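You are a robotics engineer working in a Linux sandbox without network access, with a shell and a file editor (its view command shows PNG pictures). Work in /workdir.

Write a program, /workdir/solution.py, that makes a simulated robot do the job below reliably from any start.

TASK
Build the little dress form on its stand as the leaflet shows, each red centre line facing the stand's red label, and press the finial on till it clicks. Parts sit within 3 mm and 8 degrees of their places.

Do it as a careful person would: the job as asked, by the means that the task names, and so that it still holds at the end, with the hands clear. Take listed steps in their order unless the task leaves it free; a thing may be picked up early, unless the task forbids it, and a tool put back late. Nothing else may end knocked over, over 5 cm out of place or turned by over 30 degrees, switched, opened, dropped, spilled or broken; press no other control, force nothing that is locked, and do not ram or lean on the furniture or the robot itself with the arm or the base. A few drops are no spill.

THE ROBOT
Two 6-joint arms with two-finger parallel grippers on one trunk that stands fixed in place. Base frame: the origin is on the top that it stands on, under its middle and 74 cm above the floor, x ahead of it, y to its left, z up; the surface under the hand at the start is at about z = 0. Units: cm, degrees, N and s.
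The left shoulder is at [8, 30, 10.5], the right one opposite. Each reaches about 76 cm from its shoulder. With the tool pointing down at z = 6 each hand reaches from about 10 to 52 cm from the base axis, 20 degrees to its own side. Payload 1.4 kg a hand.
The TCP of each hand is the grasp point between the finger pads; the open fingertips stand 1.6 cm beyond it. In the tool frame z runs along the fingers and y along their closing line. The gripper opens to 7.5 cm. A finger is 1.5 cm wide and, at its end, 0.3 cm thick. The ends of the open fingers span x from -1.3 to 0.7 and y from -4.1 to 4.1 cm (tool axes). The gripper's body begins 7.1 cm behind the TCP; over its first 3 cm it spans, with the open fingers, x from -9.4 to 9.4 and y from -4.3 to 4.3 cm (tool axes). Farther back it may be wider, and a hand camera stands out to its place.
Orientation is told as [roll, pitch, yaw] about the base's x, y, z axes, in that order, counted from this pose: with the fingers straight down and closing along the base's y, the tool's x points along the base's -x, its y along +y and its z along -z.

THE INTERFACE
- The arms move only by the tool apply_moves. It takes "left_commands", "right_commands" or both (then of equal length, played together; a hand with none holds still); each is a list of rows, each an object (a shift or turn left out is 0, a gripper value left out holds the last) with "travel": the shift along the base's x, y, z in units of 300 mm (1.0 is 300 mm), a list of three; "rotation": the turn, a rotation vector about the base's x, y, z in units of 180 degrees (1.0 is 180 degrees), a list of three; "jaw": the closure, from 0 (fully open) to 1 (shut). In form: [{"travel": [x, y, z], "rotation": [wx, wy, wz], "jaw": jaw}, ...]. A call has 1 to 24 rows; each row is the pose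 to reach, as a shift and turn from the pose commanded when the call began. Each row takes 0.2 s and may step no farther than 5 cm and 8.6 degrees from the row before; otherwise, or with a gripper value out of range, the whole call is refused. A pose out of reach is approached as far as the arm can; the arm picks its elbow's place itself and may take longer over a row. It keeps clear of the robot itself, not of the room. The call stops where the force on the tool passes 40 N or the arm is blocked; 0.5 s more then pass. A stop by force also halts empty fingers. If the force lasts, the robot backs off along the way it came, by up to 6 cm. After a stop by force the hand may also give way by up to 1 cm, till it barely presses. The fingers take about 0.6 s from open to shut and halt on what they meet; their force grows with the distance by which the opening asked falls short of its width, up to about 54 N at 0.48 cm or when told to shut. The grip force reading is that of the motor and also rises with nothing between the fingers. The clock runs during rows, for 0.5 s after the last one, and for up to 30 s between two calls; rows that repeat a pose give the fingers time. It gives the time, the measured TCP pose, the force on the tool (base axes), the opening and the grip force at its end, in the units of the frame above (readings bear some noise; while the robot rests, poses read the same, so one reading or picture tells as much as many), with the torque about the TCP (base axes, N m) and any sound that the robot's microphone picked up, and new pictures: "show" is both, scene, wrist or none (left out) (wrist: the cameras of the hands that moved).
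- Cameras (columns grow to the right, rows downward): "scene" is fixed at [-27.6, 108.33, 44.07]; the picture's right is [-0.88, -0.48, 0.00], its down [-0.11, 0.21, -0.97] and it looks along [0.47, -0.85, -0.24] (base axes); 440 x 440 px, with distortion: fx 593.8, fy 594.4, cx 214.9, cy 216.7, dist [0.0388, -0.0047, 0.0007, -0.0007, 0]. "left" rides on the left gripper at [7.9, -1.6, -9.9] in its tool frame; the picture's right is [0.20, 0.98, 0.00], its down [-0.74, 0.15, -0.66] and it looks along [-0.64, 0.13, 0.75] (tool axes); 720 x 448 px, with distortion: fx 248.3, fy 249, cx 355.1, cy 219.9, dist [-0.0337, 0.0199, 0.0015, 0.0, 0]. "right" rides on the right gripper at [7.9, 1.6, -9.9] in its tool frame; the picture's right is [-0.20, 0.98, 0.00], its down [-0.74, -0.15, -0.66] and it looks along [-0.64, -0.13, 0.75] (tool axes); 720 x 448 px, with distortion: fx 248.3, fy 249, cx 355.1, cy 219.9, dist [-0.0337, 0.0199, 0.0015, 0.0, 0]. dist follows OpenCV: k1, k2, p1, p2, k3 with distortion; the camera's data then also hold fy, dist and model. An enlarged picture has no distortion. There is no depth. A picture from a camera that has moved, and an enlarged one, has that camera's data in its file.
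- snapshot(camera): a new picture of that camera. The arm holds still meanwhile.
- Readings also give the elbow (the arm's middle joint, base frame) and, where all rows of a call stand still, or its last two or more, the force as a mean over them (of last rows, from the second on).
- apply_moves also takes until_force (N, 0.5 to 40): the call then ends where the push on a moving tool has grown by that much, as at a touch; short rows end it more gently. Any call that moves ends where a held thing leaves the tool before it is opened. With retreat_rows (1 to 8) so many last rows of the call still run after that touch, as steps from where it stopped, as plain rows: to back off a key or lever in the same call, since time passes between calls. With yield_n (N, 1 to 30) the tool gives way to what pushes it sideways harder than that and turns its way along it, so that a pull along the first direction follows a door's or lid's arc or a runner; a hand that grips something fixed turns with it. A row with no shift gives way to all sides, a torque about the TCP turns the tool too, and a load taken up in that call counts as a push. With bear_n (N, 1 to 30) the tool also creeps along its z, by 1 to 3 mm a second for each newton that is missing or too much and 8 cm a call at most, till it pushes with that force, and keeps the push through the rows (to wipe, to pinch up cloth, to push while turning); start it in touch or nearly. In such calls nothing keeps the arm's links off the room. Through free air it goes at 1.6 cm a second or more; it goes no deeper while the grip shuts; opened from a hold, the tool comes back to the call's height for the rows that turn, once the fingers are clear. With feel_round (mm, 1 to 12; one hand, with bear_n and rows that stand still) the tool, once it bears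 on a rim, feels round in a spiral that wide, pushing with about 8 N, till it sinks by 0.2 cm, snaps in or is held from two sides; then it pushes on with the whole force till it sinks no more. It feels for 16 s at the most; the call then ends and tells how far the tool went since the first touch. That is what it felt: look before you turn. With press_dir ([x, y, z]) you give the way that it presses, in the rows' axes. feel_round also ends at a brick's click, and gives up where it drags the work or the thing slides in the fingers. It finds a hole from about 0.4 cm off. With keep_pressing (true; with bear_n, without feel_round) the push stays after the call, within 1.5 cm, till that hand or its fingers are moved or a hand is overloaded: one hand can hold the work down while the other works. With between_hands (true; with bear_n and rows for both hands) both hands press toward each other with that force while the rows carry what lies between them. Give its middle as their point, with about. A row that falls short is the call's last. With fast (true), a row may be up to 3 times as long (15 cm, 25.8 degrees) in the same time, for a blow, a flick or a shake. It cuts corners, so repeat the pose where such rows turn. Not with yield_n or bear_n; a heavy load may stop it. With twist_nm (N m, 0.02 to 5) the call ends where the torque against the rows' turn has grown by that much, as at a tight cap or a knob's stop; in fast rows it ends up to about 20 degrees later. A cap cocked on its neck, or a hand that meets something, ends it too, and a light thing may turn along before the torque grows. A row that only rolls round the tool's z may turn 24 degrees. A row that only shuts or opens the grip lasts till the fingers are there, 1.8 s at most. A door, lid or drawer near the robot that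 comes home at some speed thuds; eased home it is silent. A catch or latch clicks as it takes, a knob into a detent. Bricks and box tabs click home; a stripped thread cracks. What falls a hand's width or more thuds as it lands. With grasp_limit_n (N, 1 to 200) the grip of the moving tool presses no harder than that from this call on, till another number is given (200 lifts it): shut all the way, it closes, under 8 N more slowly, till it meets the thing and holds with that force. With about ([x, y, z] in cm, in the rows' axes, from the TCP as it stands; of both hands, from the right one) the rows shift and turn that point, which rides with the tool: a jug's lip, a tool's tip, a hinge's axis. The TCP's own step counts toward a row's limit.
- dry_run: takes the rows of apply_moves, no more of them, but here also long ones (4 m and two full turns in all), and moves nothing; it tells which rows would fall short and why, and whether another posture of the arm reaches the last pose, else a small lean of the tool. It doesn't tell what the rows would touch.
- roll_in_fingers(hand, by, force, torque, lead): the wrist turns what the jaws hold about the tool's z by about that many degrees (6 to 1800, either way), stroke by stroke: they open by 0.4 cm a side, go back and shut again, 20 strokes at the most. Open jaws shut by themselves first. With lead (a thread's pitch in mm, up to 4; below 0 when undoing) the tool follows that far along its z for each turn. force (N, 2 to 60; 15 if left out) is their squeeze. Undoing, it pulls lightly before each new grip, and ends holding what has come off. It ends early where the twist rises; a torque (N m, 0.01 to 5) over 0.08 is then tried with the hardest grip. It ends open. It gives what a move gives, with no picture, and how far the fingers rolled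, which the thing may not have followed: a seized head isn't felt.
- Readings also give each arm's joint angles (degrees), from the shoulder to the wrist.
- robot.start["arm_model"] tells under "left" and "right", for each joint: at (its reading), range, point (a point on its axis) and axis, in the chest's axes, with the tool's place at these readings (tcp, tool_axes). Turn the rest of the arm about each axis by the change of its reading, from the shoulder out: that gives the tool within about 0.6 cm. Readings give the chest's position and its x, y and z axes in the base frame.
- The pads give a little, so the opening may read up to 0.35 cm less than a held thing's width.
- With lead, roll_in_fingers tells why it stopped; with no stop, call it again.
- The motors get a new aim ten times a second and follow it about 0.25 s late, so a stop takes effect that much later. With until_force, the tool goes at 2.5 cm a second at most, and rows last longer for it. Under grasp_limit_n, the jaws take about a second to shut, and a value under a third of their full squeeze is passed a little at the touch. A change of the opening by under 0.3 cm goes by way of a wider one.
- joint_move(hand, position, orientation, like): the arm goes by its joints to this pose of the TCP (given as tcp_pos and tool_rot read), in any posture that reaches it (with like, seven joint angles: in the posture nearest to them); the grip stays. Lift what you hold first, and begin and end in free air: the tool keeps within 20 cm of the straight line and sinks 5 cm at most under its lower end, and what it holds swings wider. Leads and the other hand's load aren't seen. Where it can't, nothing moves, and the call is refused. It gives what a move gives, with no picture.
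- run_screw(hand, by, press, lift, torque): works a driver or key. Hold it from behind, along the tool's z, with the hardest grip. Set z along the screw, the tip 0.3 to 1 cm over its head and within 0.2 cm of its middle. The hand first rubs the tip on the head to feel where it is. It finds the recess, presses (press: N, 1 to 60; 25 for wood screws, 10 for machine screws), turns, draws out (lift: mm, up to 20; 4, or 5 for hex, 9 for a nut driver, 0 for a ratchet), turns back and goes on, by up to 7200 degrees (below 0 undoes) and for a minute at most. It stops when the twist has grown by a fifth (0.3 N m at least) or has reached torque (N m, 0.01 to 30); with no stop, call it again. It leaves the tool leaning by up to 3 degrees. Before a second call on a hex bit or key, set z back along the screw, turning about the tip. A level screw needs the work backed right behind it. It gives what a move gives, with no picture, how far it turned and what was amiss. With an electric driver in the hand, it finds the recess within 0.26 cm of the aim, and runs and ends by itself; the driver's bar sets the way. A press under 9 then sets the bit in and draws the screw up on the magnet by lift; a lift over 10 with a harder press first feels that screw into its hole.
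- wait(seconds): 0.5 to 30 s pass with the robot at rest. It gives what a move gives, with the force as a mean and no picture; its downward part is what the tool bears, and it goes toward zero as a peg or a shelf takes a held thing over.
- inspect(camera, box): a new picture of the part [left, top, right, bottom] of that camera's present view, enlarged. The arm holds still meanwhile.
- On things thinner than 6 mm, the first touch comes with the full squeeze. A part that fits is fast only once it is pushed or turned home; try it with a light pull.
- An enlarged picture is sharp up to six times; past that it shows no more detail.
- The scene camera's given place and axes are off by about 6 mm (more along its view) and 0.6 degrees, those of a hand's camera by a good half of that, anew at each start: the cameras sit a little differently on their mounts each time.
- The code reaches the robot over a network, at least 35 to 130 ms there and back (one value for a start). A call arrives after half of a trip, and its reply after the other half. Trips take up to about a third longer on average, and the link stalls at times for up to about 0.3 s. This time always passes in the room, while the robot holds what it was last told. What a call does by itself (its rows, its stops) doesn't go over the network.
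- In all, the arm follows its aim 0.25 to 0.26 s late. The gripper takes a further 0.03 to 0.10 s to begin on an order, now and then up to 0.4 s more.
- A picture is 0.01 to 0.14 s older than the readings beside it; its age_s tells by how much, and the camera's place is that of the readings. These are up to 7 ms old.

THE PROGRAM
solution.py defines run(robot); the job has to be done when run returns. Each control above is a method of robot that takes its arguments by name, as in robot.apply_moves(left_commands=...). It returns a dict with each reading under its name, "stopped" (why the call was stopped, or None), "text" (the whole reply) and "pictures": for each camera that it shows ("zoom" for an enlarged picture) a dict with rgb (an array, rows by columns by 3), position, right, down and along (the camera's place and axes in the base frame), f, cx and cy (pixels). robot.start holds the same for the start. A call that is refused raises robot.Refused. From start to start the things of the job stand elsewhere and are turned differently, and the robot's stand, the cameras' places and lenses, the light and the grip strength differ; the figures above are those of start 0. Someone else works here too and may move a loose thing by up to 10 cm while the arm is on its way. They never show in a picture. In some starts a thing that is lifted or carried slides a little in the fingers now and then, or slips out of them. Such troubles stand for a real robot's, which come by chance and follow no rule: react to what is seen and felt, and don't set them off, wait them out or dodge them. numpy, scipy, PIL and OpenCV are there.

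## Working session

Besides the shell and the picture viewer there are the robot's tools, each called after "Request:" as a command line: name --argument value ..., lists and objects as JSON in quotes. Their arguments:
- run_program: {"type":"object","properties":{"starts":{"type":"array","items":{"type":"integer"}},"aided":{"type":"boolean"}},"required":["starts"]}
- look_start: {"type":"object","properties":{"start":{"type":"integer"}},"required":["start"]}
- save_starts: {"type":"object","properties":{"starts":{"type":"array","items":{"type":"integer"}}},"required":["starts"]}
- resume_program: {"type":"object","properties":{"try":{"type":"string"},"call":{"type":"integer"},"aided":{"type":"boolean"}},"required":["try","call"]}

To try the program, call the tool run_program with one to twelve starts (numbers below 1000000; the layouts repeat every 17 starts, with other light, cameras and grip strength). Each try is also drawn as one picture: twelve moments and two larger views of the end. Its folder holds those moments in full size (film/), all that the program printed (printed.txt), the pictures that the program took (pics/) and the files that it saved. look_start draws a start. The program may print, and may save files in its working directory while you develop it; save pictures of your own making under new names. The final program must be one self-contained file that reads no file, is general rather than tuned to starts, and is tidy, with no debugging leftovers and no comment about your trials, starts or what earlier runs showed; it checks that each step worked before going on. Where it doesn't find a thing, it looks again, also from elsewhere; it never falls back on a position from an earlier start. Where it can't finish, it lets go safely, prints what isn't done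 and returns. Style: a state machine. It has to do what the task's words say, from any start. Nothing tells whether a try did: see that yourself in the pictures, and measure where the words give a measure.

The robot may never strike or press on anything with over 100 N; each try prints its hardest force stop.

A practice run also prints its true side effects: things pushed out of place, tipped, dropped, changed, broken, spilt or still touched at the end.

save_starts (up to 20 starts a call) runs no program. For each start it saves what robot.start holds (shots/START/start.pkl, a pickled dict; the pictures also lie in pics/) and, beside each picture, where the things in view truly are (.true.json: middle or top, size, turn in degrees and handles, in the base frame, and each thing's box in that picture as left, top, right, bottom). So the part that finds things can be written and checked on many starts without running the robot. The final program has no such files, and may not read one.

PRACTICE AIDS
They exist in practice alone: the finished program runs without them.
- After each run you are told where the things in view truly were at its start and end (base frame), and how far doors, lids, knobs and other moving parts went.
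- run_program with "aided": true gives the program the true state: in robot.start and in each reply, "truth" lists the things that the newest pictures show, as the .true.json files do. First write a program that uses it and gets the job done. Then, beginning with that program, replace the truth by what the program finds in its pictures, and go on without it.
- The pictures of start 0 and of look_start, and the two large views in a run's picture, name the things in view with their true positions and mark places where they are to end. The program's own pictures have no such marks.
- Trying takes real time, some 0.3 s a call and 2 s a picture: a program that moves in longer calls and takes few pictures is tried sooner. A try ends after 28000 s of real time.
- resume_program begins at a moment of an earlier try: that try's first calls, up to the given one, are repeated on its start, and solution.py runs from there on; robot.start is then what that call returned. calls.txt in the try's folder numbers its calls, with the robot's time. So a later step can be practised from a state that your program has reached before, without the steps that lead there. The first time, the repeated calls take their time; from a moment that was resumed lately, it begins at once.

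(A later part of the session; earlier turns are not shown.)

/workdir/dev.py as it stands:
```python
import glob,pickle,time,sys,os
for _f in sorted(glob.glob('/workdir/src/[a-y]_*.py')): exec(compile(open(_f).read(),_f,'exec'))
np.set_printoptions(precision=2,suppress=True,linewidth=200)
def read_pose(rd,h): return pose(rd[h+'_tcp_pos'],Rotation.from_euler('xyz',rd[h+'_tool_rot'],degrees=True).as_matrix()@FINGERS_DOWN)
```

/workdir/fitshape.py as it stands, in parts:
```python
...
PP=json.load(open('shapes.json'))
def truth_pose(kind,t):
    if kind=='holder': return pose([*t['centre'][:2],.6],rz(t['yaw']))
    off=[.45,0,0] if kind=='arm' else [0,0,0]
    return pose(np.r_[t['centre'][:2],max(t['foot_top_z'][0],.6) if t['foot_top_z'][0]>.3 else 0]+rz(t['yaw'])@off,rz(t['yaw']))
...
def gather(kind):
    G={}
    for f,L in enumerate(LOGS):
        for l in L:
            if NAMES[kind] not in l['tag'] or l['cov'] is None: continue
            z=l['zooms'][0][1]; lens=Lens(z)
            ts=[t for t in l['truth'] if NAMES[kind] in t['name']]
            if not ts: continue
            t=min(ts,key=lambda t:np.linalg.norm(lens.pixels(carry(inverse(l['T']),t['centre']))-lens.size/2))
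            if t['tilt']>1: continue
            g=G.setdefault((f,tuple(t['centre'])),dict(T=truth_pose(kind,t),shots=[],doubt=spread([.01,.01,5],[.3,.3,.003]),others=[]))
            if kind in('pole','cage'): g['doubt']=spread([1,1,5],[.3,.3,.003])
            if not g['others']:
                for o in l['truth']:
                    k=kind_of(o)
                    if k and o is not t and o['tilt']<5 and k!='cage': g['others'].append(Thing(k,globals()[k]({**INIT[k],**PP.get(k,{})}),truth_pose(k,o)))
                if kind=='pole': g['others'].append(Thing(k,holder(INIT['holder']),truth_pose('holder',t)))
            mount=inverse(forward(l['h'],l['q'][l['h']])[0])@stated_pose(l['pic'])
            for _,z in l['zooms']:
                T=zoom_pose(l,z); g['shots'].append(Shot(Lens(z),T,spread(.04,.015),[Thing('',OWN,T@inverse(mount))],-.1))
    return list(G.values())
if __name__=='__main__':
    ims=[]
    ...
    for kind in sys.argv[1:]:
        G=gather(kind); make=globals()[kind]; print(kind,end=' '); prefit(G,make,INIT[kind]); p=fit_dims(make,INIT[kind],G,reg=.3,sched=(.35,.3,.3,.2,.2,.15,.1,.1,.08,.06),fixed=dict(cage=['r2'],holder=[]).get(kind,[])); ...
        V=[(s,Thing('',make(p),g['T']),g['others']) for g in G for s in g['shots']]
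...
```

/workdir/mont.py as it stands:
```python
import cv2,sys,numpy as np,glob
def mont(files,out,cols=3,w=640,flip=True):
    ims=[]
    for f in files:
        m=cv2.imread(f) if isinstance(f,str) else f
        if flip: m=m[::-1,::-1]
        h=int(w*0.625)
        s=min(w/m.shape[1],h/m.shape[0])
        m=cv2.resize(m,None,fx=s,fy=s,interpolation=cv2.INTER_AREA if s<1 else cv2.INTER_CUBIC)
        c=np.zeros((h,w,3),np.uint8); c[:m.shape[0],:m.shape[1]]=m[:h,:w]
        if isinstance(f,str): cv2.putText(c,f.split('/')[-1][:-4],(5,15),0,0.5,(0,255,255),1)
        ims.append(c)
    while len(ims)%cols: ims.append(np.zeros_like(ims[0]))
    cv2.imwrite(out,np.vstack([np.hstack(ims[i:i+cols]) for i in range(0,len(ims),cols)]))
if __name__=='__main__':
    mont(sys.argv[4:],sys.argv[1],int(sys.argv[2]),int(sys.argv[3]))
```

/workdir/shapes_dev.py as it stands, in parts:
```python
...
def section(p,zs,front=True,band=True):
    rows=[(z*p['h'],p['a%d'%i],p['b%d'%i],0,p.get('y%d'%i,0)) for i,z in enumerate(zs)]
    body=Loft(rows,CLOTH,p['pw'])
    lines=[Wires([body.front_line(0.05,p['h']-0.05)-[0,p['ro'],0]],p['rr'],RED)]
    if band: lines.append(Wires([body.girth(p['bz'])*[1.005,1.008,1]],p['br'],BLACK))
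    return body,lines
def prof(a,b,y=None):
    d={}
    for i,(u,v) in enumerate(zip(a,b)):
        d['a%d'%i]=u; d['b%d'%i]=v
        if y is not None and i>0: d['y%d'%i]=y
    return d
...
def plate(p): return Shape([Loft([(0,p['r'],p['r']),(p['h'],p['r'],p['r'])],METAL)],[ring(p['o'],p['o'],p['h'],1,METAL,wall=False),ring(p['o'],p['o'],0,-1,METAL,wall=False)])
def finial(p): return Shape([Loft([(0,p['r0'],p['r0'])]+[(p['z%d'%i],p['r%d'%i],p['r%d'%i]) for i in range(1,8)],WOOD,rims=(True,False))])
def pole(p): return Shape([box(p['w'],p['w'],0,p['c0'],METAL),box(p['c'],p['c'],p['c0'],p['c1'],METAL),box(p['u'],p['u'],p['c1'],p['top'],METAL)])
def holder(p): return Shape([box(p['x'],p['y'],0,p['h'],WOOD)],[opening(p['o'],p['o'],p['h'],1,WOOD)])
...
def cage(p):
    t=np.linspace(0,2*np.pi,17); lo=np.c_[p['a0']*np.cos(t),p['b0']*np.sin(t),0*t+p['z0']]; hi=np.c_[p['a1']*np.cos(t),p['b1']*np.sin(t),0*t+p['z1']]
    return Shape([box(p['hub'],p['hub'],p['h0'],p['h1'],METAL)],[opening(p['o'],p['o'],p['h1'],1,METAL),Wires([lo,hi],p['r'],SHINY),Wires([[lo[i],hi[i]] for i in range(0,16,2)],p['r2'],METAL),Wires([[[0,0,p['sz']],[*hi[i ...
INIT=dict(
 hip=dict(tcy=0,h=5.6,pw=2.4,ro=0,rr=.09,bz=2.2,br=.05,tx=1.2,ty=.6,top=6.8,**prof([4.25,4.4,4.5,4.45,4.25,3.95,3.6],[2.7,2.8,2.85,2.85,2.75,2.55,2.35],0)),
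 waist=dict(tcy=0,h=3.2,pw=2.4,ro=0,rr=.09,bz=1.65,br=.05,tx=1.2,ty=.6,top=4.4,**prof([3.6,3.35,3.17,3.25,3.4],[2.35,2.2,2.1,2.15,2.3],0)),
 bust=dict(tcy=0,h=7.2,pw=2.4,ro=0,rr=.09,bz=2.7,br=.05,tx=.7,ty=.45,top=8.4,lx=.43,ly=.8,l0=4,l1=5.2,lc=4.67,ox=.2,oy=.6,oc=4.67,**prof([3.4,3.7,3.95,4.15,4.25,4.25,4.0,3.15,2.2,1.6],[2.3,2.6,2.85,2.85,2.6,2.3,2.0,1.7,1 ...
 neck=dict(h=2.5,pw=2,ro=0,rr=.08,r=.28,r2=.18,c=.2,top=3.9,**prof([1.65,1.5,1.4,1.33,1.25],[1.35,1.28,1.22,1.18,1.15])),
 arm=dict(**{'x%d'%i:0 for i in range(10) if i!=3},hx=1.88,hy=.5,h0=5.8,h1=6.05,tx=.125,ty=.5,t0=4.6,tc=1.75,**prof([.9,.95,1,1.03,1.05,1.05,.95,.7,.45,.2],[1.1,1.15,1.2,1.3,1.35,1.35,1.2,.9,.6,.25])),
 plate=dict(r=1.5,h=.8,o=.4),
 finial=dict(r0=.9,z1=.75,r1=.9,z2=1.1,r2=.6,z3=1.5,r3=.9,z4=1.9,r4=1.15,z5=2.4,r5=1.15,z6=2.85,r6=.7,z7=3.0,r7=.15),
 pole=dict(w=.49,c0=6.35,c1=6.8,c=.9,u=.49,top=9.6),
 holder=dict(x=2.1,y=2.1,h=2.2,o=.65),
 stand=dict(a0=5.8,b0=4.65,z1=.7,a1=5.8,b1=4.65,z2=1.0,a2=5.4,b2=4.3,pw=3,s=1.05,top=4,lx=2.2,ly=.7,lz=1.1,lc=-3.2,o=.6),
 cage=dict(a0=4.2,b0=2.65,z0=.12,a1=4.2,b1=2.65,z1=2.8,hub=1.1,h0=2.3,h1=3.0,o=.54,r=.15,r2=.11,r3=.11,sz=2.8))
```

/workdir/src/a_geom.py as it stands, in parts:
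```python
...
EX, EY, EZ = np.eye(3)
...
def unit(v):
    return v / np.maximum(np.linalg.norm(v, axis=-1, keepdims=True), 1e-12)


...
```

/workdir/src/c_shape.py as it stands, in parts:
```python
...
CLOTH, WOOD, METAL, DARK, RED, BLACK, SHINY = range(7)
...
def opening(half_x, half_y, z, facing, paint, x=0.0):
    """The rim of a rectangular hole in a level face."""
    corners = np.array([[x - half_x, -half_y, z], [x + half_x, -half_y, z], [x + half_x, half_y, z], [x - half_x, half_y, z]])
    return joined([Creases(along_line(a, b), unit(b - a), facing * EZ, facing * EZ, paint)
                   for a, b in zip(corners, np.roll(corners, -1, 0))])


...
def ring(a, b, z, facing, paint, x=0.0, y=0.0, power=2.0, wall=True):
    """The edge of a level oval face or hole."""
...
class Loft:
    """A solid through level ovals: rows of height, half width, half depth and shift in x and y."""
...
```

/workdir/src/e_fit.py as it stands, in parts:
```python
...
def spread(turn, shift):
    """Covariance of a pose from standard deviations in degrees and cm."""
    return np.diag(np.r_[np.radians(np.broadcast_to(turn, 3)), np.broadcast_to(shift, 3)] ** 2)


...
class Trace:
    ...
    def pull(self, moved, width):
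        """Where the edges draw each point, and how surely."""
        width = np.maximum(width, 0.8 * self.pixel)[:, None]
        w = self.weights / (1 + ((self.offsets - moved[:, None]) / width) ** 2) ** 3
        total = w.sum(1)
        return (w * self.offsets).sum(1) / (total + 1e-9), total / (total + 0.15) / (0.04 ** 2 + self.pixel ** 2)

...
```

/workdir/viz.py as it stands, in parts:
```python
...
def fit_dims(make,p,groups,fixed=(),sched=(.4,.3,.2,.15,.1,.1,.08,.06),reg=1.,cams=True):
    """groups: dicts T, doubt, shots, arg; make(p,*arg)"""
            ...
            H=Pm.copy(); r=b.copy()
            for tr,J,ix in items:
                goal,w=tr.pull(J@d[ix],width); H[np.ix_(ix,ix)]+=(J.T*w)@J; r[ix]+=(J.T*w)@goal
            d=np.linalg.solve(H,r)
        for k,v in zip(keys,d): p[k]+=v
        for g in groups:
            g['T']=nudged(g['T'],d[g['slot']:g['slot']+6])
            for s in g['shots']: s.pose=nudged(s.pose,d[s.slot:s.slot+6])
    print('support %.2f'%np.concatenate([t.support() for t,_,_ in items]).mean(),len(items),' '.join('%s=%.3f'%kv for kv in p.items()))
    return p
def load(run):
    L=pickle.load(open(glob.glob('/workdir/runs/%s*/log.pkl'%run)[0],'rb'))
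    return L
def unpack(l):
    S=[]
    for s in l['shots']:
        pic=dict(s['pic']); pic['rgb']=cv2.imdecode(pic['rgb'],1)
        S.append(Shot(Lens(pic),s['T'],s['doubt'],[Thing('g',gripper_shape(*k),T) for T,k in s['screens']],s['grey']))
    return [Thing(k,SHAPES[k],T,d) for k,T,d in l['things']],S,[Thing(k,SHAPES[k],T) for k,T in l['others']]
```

View /workdir/v/a.png

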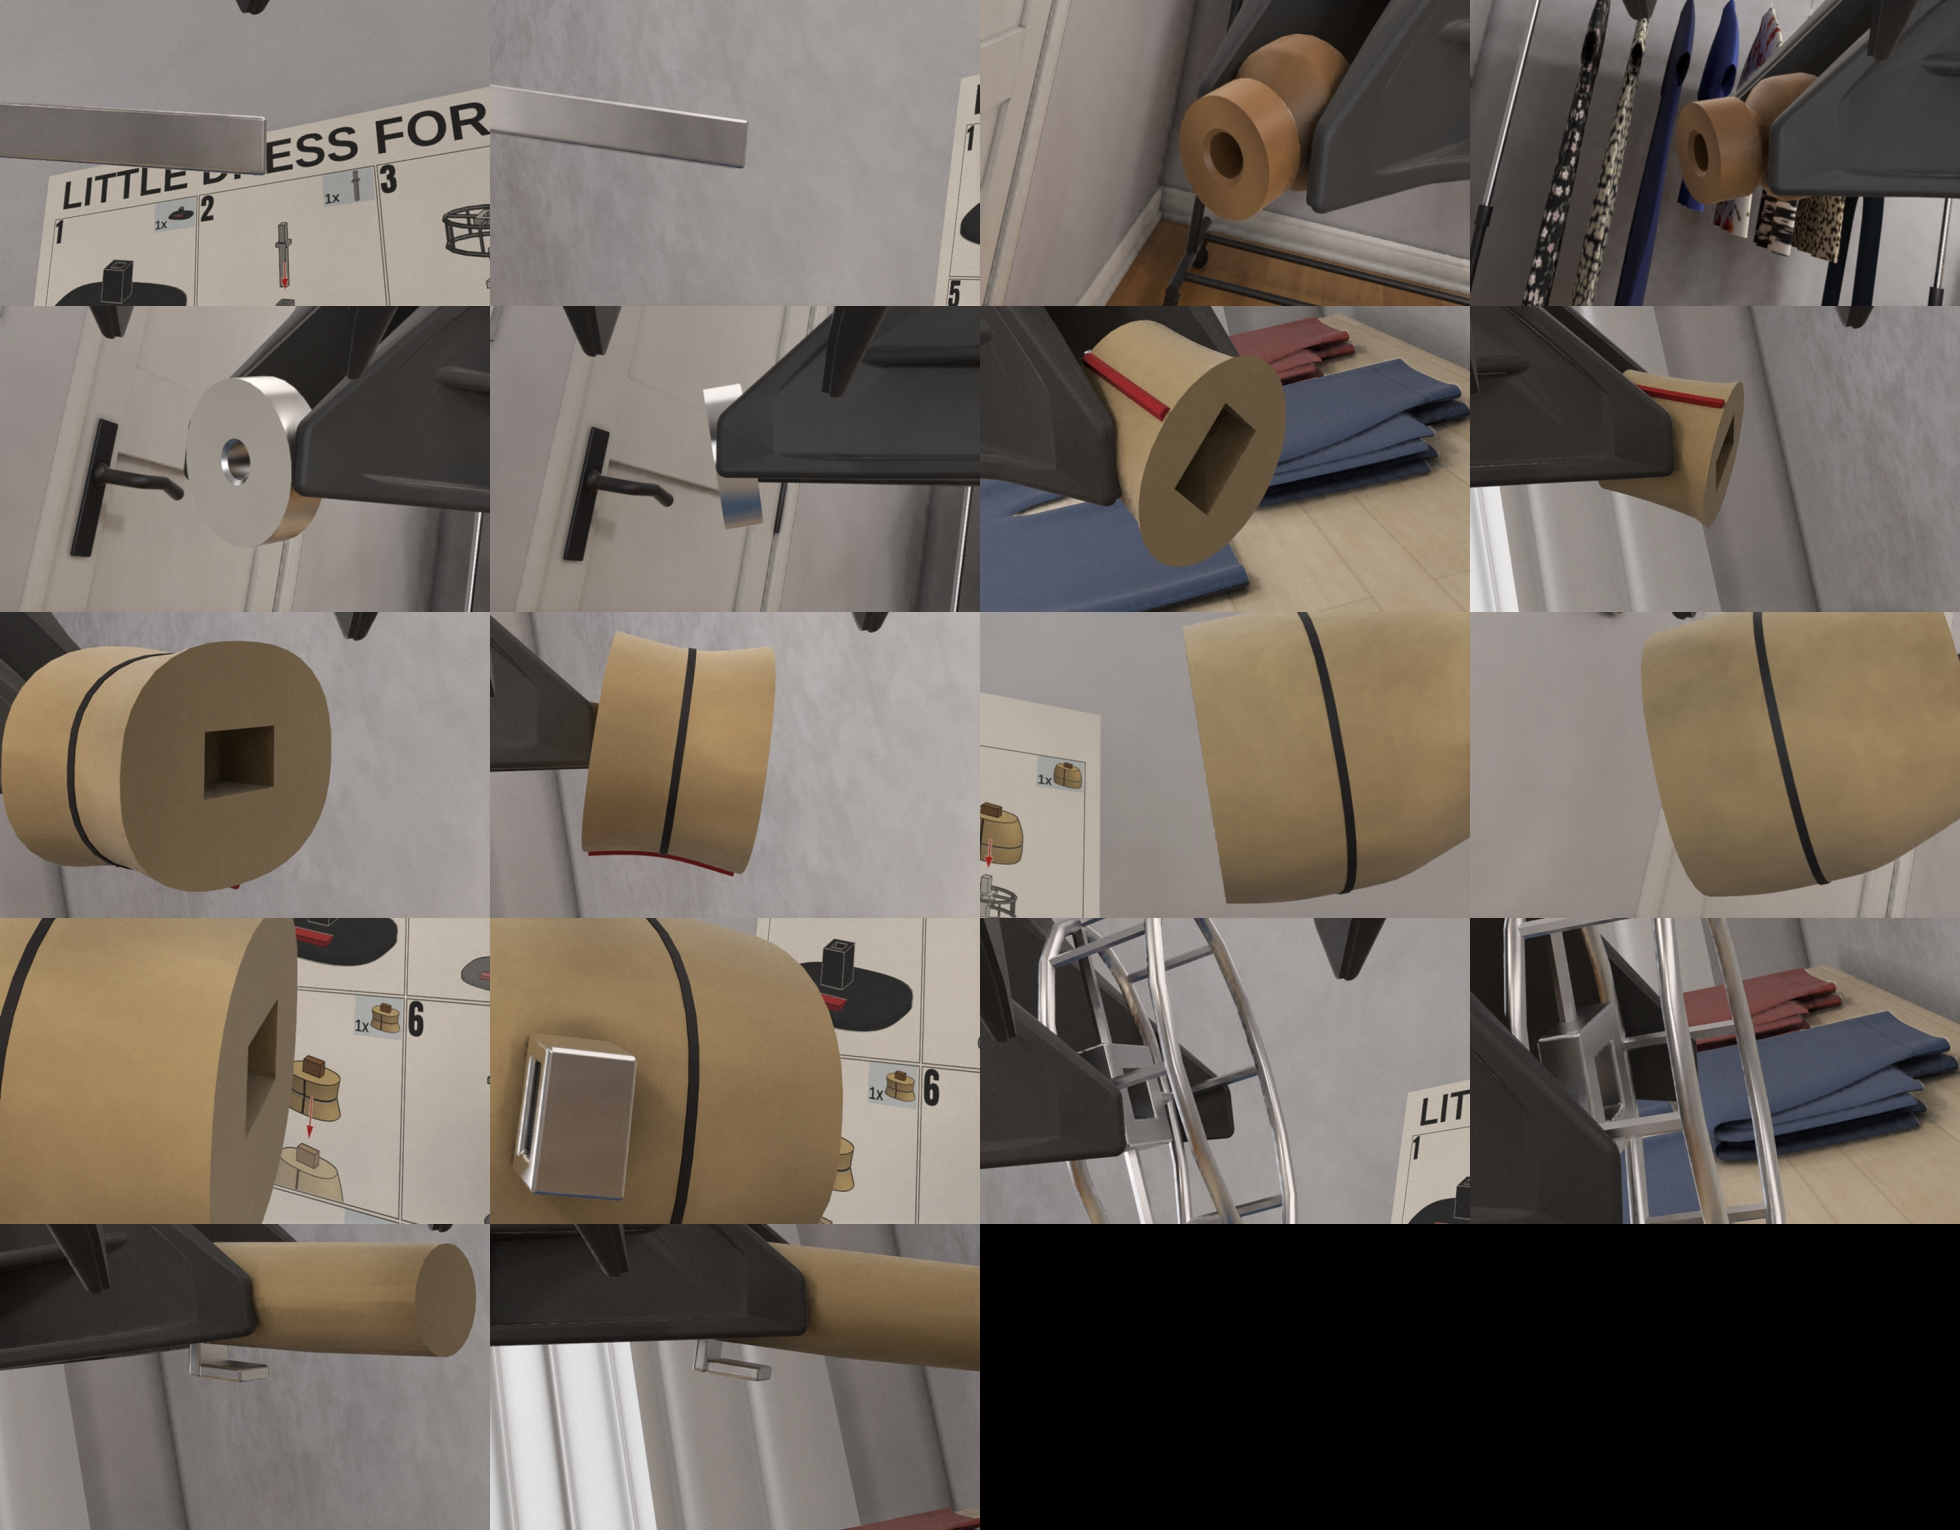

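```bash
cd /workdir && python3 - <<'E'
s=open('shapes_dev.py').read()
s=s.replace("""    if band: lines""","""    lines.append(opening(p['sx'],p['sy'],0,-1,CLOTH))
    if band: lines""")
s=s[:s.index("INIT=dict(")]+'''INIT=dict(
 hip=dict(sx=.53,sy=.53,tcy=0,h=5.6,pw=2.4,ro=0,rr=.09,bz=2.18,br=.042,tx=1.18,ty=.58,top=6.78,**prof([4.3,4.45,4.5,4.45,4.3,4.0,3.65],[2.7,2.8,2.85,2.8,2.7,2.55,2.35],[.1,.2,.27,.25,.17,.08,0])),
 waist=dict(sx=1.24,sy=.64,tcy=0,h=3.2,pw=2.4,ro=0,rr=.09,bz=1.6,br=.042,tx=1.18,ty=.58,top=4.39,**prof([3.65,3.35,3.15,3.25,3.42],[2.36,2.22,2.13,2.22,2.32],[0,-.03,-.05,-.06,-.08])),
 bust=dict(sx=1.24,sy=.64,tcy=0,h=7.2,pw=2.4,ro=0,rr=.09,bz=2.72,br=.042,tx=.67,ty=.44,top=8.4,lx=.42,ly=.8,l0=4.05,l1=5.2,lc=4.68,ox=.19,oy=.55,oc=4.68,**prof([3.4,3.7,3.95,4.15,4.27,4.35,4.04,3.12,2.15,1.6],[2.33,2.6,2.85,2.85,2.6,2.3,2.0,1.7,1.5,1.38],[-.08,-.25,-.4,-.36,-.17,0,.05,.04,0,0])),
 neck=dict(sx=.73,sy=.5,h=2.4,pw=2,ro=0,rr=.085,r=.296,r2=.18,c=.18,top=3.88,**prof([1.65,1.5,1.4,1.33,1.3],[1.41,1.39,1.36,1.32,1.3])),
 arm=dict(x0=.11,x1=.09,x2=.05,x4=-.02,x5=-.06,x6=-.17,x7=-.33,x8=-.37,x9=-.37,hx=1.83,hy=.5,h0=5.8,h1=6.04,tx=.125,ty=.49,t0=4.63,tc=1.7,**prof([1.06,1.09,1.11,1.13,1.12,1.12,1.03,.8,.6,.3],[1.15,1.19,1.22,1.28,1.34,1.36,1.28,1.04,.66,.25])),
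 plate=dict(r=1.5,h=.8,o=.42),
 finial=dict(o=.4,r0=.9,z1=.8,r1=.9,z2=1.13,r2=.6,z3=1.52,r3=1.0,z4=1.72,r4=1.16,z5=2.47,r5=1.14,z6=2.75,r6=.82,z7=3.0,r7=.2),
 pole=dict(w=.475,c0=6.3,c1=6.78,c=.9,u=.475,top=9.6),
 holder=dict(x=2.0,y=2.0,h=2.17,o=.6),
 stand=dict(a0=5.8,b0=4.62,z1=.73,a1=5.8,b1=4.65,z2=1.3,a2=5.28,b2=4.08,pw=2.95,s=.985,top=3.95,lx=2.26,ly=.74,lz=1.32,lc=-3.21,o=.52),
 cage=dict(a0=4.1,b0=2.55,z0=.22,a1=4.1,b1=2.55,z1=2.8,hub=1.1,h0=2.26,h1=2.95,o=.525,r=.14,r2=.11,r3=.13,sz=2.8))
'''
s=s.replace("if y is not None and i>0: d['y%d'%i]=y","if y is not None: d['y%d'%i]=y[i]")
s=s.replace("WOOD,rims=(True,False))])\ndef pole","WOOD,rims=(True,False))],[ring(p['o'],p['o'],0,-1,WOOD,wall=False)])\ndef pole")
s=s.replace("[opening(p['o'],p['o'],p['h1'],1,METAL),","[opening(p['o'],p['o'],p['h1'],1,METAL),opening(p['o'],p['o'],p['h0'],-1,METAL),")
open('shapes_dev.py','w').write(s)
s=open('fitshape.py').read()
s=s.replace("off=[.45,0,0] if kind=='arm' else [0,0,0]","off=dict(arm=[.33,0,0],hip=[0,-.27,0],bust=[0,.4,0]).get(kind,[0,0,0])")
s=s.replace("    return list(G.values())\n","""    G=list(G.values())
    for run in os.environ.get('RUNS','010').split():
        for l in load(run):
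            if l['tag'] in('held','under','look') and any(t[0]==kind for t in l['things']):
                T,S,O=unpack(l); t=[t for t in T if t.kind==kind][0]
                if l['tag']=='under': G[-1]['shots']+=S
                else: G.append(dict(T=t.pose,shots=S,doubt=spread(2,.2),others=O+[x for x in T if x is not t]))
    return G
""").replace("sched=(.35,.3,.3,.2,.2,.15,.1,.1,.08,.06),fixed=dict(cage=['r2'],holder=[]).get(kind,[])","sched=(.2,.2,.15,.1,.1,.08,.06,.06),fixed=dict(cage=['r2']).get(kind,['tcy'])").replace("globals()[k]({**INIT[k],**PP.get(k,{})})","SHAPES[k]")
open('fitshape.py','w').write(s)
E
time NV=2 python3 fitshape.py pole cage hip waist bust neck arm finial plate
```

```text
pole support 0.78 13 w=0.472 c0=6.294 c1=6.784 c=0.887 u=0.471 top=9.600
cage support 0.72 16 a0=4.102 b0=2.552 z0=0.243 a1=4.109 b1=2.551 z1=2.810 hub=1.105 h0=2.258 h1=2.938 o=0.527 r=0.140 r2=0.110 r3=0.134 sz=2.768
hip support 0.82 14 sx=0.530 sy=0.530 tcy=0.000 h=5.629 pw=2.420 ro=-0.011 rr=0.104 bz=2.212 br=0.056 tx=1.182 ty=0.570 top=6.808 a0=4.307 b0=2.720 y0=0.030 a1=4.464 b1=2.857 y1=0.100 a2=4.479 b2=2.869 y2=0.141 a3=4.440 b3=2.868 y3=0.194 a4=4.315 b4=2.745 y4=0.152 a5=4.026 b5=2.559 y5=0.052 a6=3.662 b6=2.374 y6=-0.013
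waist support 0.91 14 sx=1.224 sy=0.627 tcy=0.000 h=3.223 pw=2.422 ro=-0.002 rr=0.099 bz=1.614 br=0.076 tx=1.178 ty=0.579 top=4.390 a0=3.665 b0=2.375 y0=-0.012 a1=3.373 b1=2.226 y1=-0.059 a2=3.130 b2=2.114 y2=-0.067 a3=3.233 b3=2.202 y3=-0.080 a4=3.421 b4=2.320 y4=-0.094
bust support 0.81 20 sx=1.202 sy=0.629 tcy=0.000 h=7.253 pw=2.315 ro=-0.023 rr=0.096 bz=2.713 br=0.039 tx=0.672 ty=0.429 top=8.407 lx=0.419 ly=0.792 l0=4.066 l1=5.207 lc=4.681 ox=0.192 oy=0.549 oc=4.666 a0=3.410 b0=2.324 y0=-0.085 a1=3.649 b1=2.608 y1=-0.254 a2=3.853 b2=2.891 y2=-0.411 a3=4.023 b3=2.965 y3=-0.427 a4=4.246 b4=2.643 y4=-0.132 a5=4.467 b5=2.306 y5=0.032 a6=4.043 b6=2.004 y6=0.068 a7=3.118 b7=1.684 y7=0.050 a8=2.090 b8=1.482 y8=0.005 a9=1.590 b9=1.400 y9=0.005
neck support 0.89 13 sx=0.725 sy=0.475 h=2.413 pw=1.994 ro=-0.022 rr=0.105 r=0.300 r2=0.181 c=0.152 top=3.866 a0=1.650 b0=1.433 a1=1.502 b1=1.401 a2=1.417 b2=1.370 a3=1.332 b3=1.334 a4=1.308 b4=1.312
arm support 0.91 19 x0=0.111 x1=0.086 x2=0.044 x4=-0.018 x5=-0.050 x6=-0.170 x7=-0.331 x8=-0.527 x9=-0.480 hx=1.833 hy=0.497 h0=5.851 h1=6.061 tx=0.134 ty=0.481 t0=4.635 tc=1.696 a0=1.056 b0=1.151 a1=1.080 b1=1.186 a2=1.110 b2=1.223 a3=1.134 b3=1.276 a4=1.127 b4=1.336 a5=1.130 b5=1.361 a6=1.031 b6=1.274 a7=0.811 b7=1.063 a8=0.522 b8=0.665 a9=0.226 b9=0.241
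finial support 0.94 12 o=0.414 r0=0.902 z1=0.806 r1=0.908 z2=1.099 r2=0.659 z3=1.520 r3=1.070 z4=1.668 r4=1.158 z5=2.417 r5=1.146 z6=2.606 r6=1.000 z7=3.036 r7=0.247
plate support 0.84 14 r=1.506 h=0.802 o=0.416
real	0m40.039s
user	0m41.330s
sys	0m0.887s
```

```bash
cd /workdir && python3 - <<'E'
s=open('viz.py').read()
s=s.replace("    print('support %.2f'%","""    res=[];ww=[]
    for t,J,ix in items:
        goal,w=t.pull(J@d[ix],.08); res.append(goal-J@d[ix]); ww.append(w)
    res,ww=np.concatenate(res),np.concatenate(ww); print('rms %.4f'%np.sqrt((res**2*ww).sum()/ww.sum()),end=' ')
    print('support %.2f'%""")
open('viz.py','w').write(s)
E
cat > t14.py <<'E'
import fitshape as F
from fitshape import *
import shapes_dev, dev
class Loft2(Loft):
    def __init__(self, rows, paint, power=2.0, rims=(True, True),mode=1,k=1):
        Loft.__init__(self,[r[:3] for r in rows],paint,power,rims)
        R=np.array(rows); m=self.mesh; y=np.interp(m[...,2],R[:,0],R[:,4]); b=np.interp(m[...,2],R[:,0],R[:,2]); s=m[...,1]/b
        m[...,1]+=y*np.abs(s)**k
        self.normals = unit(np.cross(np.roll(self.mesh, -1, 1) - np.roll(self.mesh, 1, 1), np.gradient(self.mesh, axis=0)))
        self.offsets = (self.mesh * self.normals).sum(-1); self.rows=R; self.k=k
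        for e,r in zip(self.edges[1:],(R[0],R[-1])): e.points=e.points+np.outer(np.abs(e.points[:,1]/r[2])**k*r[4],EY)
    def girth(self,z):
        P=Loft.girth(self,z); y=np.interp(z,self.rows[:,0],self.rows[:,4]); b=np.interp(z,self.rows[:,0],self.rows[:,2])
        P[:,1]+=-y+y*np.abs((P[:,1]-y)/b)**self.k; return P
for kind in ['hip','bust']:
    for k in (0,1,2):
        shapes_dev.Loft=Loft if k==0 else (lambda rows,paint,pw=2,k=k,**a: Loft2(rows,paint,pw,k=k))
        G=gather(kind); make=getattr(shapes_dev,kind); print(kind,k,end=' ')
        p=fit_dims(make,PP[kind],G,reg=.3,sched=(.2,.15,.1,.08,.06),fixed=['tcy'])
E
time python3 t14.py
```

```text
hip 0 rms 0.0158 support 0.82 14 sx=0.530 sy=0.530 tcy=0.000 h=5.629 pw=2.420 ro=-0.023 rr=0.116 bz=2.212 br=0.057 tx=1.182 ty=0.568 top=6.811 a0=4.307 b0=2.719 y0=0.027 a1=4.463 b1=2.857 y1=0.097 a2=4.479 b2=2.867 y2=0.140 a3=4.442 b3=2.869 y3=0.190 a4=4.315 b4=2.745 y4=0.150 a5=4.026 b5=2.559 y5=0.050 a6=3.662 b6=2.374 y6=-0.015
hip 1 rms 0.0144 support 0.82 14 sx=0.530 sy=0.530 tcy=0.000 h=5.624 pw=2.426 ro=-0.009 rr=0.121 bz=2.208 br=0.061 tx=1.182 ty=0.568 top=6.801 a0=4.322 b0=2.716 y0=0.041 a1=4.491 b1=2.847 y1=0.119 a2=4.475 b2=2.864 y2=0.156 a3=4.497 b3=2.864 y3=0.215 a4=4.324 b4=2.742 y4=0.167 a5=4.026 b5=2.558 y5=0.065 a6=3.662 b6=2.375 y6=-0.012
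hip 2 rms 0.0144 support 0.81 14 sx=0.530 sy=0.530 tcy=0.000 h=5.622 pw=2.432 ro=-0.002 rr=0.124 bz=2.207 br=0.063 tx=1.182 ty=0.568 top=6.801 a0=4.327 b0=2.714 y0=0.041 a1=4.491 b1=2.843 y1=0.121 a2=4.489 b2=2.864 y2=0.164 a3=4.484 b3=2.859 y3=0.222 a4=4.321 b4=2.740 y4=0.172 a5=4.025 b5=2.556 y5=0.067 a6=3.661 b6=2.374 y6=-0.016
bust 0 rms 0.0181 support 0.81 20 sx=1.200 sy=0.628 tcy=0.000 h=7.252 pw=2.312 ro=-0.022 rr=0.095 bz=2.709 br=0.039 tx=0.672 ty=0.429 top=8.406 lx=0.420 ly=0.791 l0=4.063 l1=5.207 lc=4.681 ox=0.192 oy=0.550 oc=4.666 a0=3.414 b0=2.324 y0=-0.086 a1=3.652 b1=2.607 y1=-0.256 a2=3.851 b2=2.890 y2=-0.415 a3=4.028 b3=2.963 y3=-0.425 a4=4.245 b4=2.644 y4=-0.134 a5=4.468 b5=2.305 y5=0.031 a6=4.043 b6=2.005 y6=0.068 a7=3.120 b7=1.684 y7=0.049 a8=2.087 b8=1.485 y8=0.007 a9=1.590 b9=1.400 y9=0.004
bust 1 rms 0.0176 support 0.81 20 sx=1.207 sy=0.629 tcy=0.000 h=7.255 pw=2.387 ro=-0.020 rr=0.093 bz=2.719 br=0.051 tx=0.671 ty=0.429 top=8.406 lx=0.419 ly=0.791 l0=4.061 l1=5.205 lc=4.683 ox=0.193 oy=0.549 oc=4.667 a0=3.405 b0=2.315 y0=-0.095 a1=3.688 b1=2.607 y1=-0.265 a2=3.921 b2=2.905 y2=-0.445 a3=4.098 b3=2.931 y3=-0.424 a4=4.270 b4=2.636 y4=-0.134 a5=4.389 b5=2.306 y5=0.025 a6=4.034 b6=1.991 y6=0.077 a7=3.103 b7=1.676 y7=0.049 a8=2.057 b8=1.476 y8=0.012 a9=1.580 b9=1.396 y9=0.004
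bust 2 rms 0.0177 support 0.81 20 sx=1.212 sy=0.629 tcy=0.000 h=7.252 pw=2.397 ro=-0.022 rr=0.096 bz=2.721 br=0.054 tx=0.671 ty=0.429 top=8.404 lx=0.419 ly=0.792 l0=4.056 l1=5.202 lc=4.683 ox=0.193 oy=0.550 oc=4.666 a0=3.410 b0=2.317 y0=-0.100 a1=3.689 b1=2.606 y1=-0.270 a2=3.884 b2=2.886 y2=-0.447 a3=4.117 b3=2.949 y3=-0.444 a4=4.249 b4=2.635 y4=-0.133 a5=4.395 b5=2.306 y5=0.028 a6=4.029 b6=1.989 y6=0.087 a7=3.096 b7=1.678 y7=0.059 a8=1.775 b8=1.502 y8=0.022 a9=1.583 b9=1.395 y9=0.007
real	0m35.197s
user	0m38.792s
sys	0m0.368s
```

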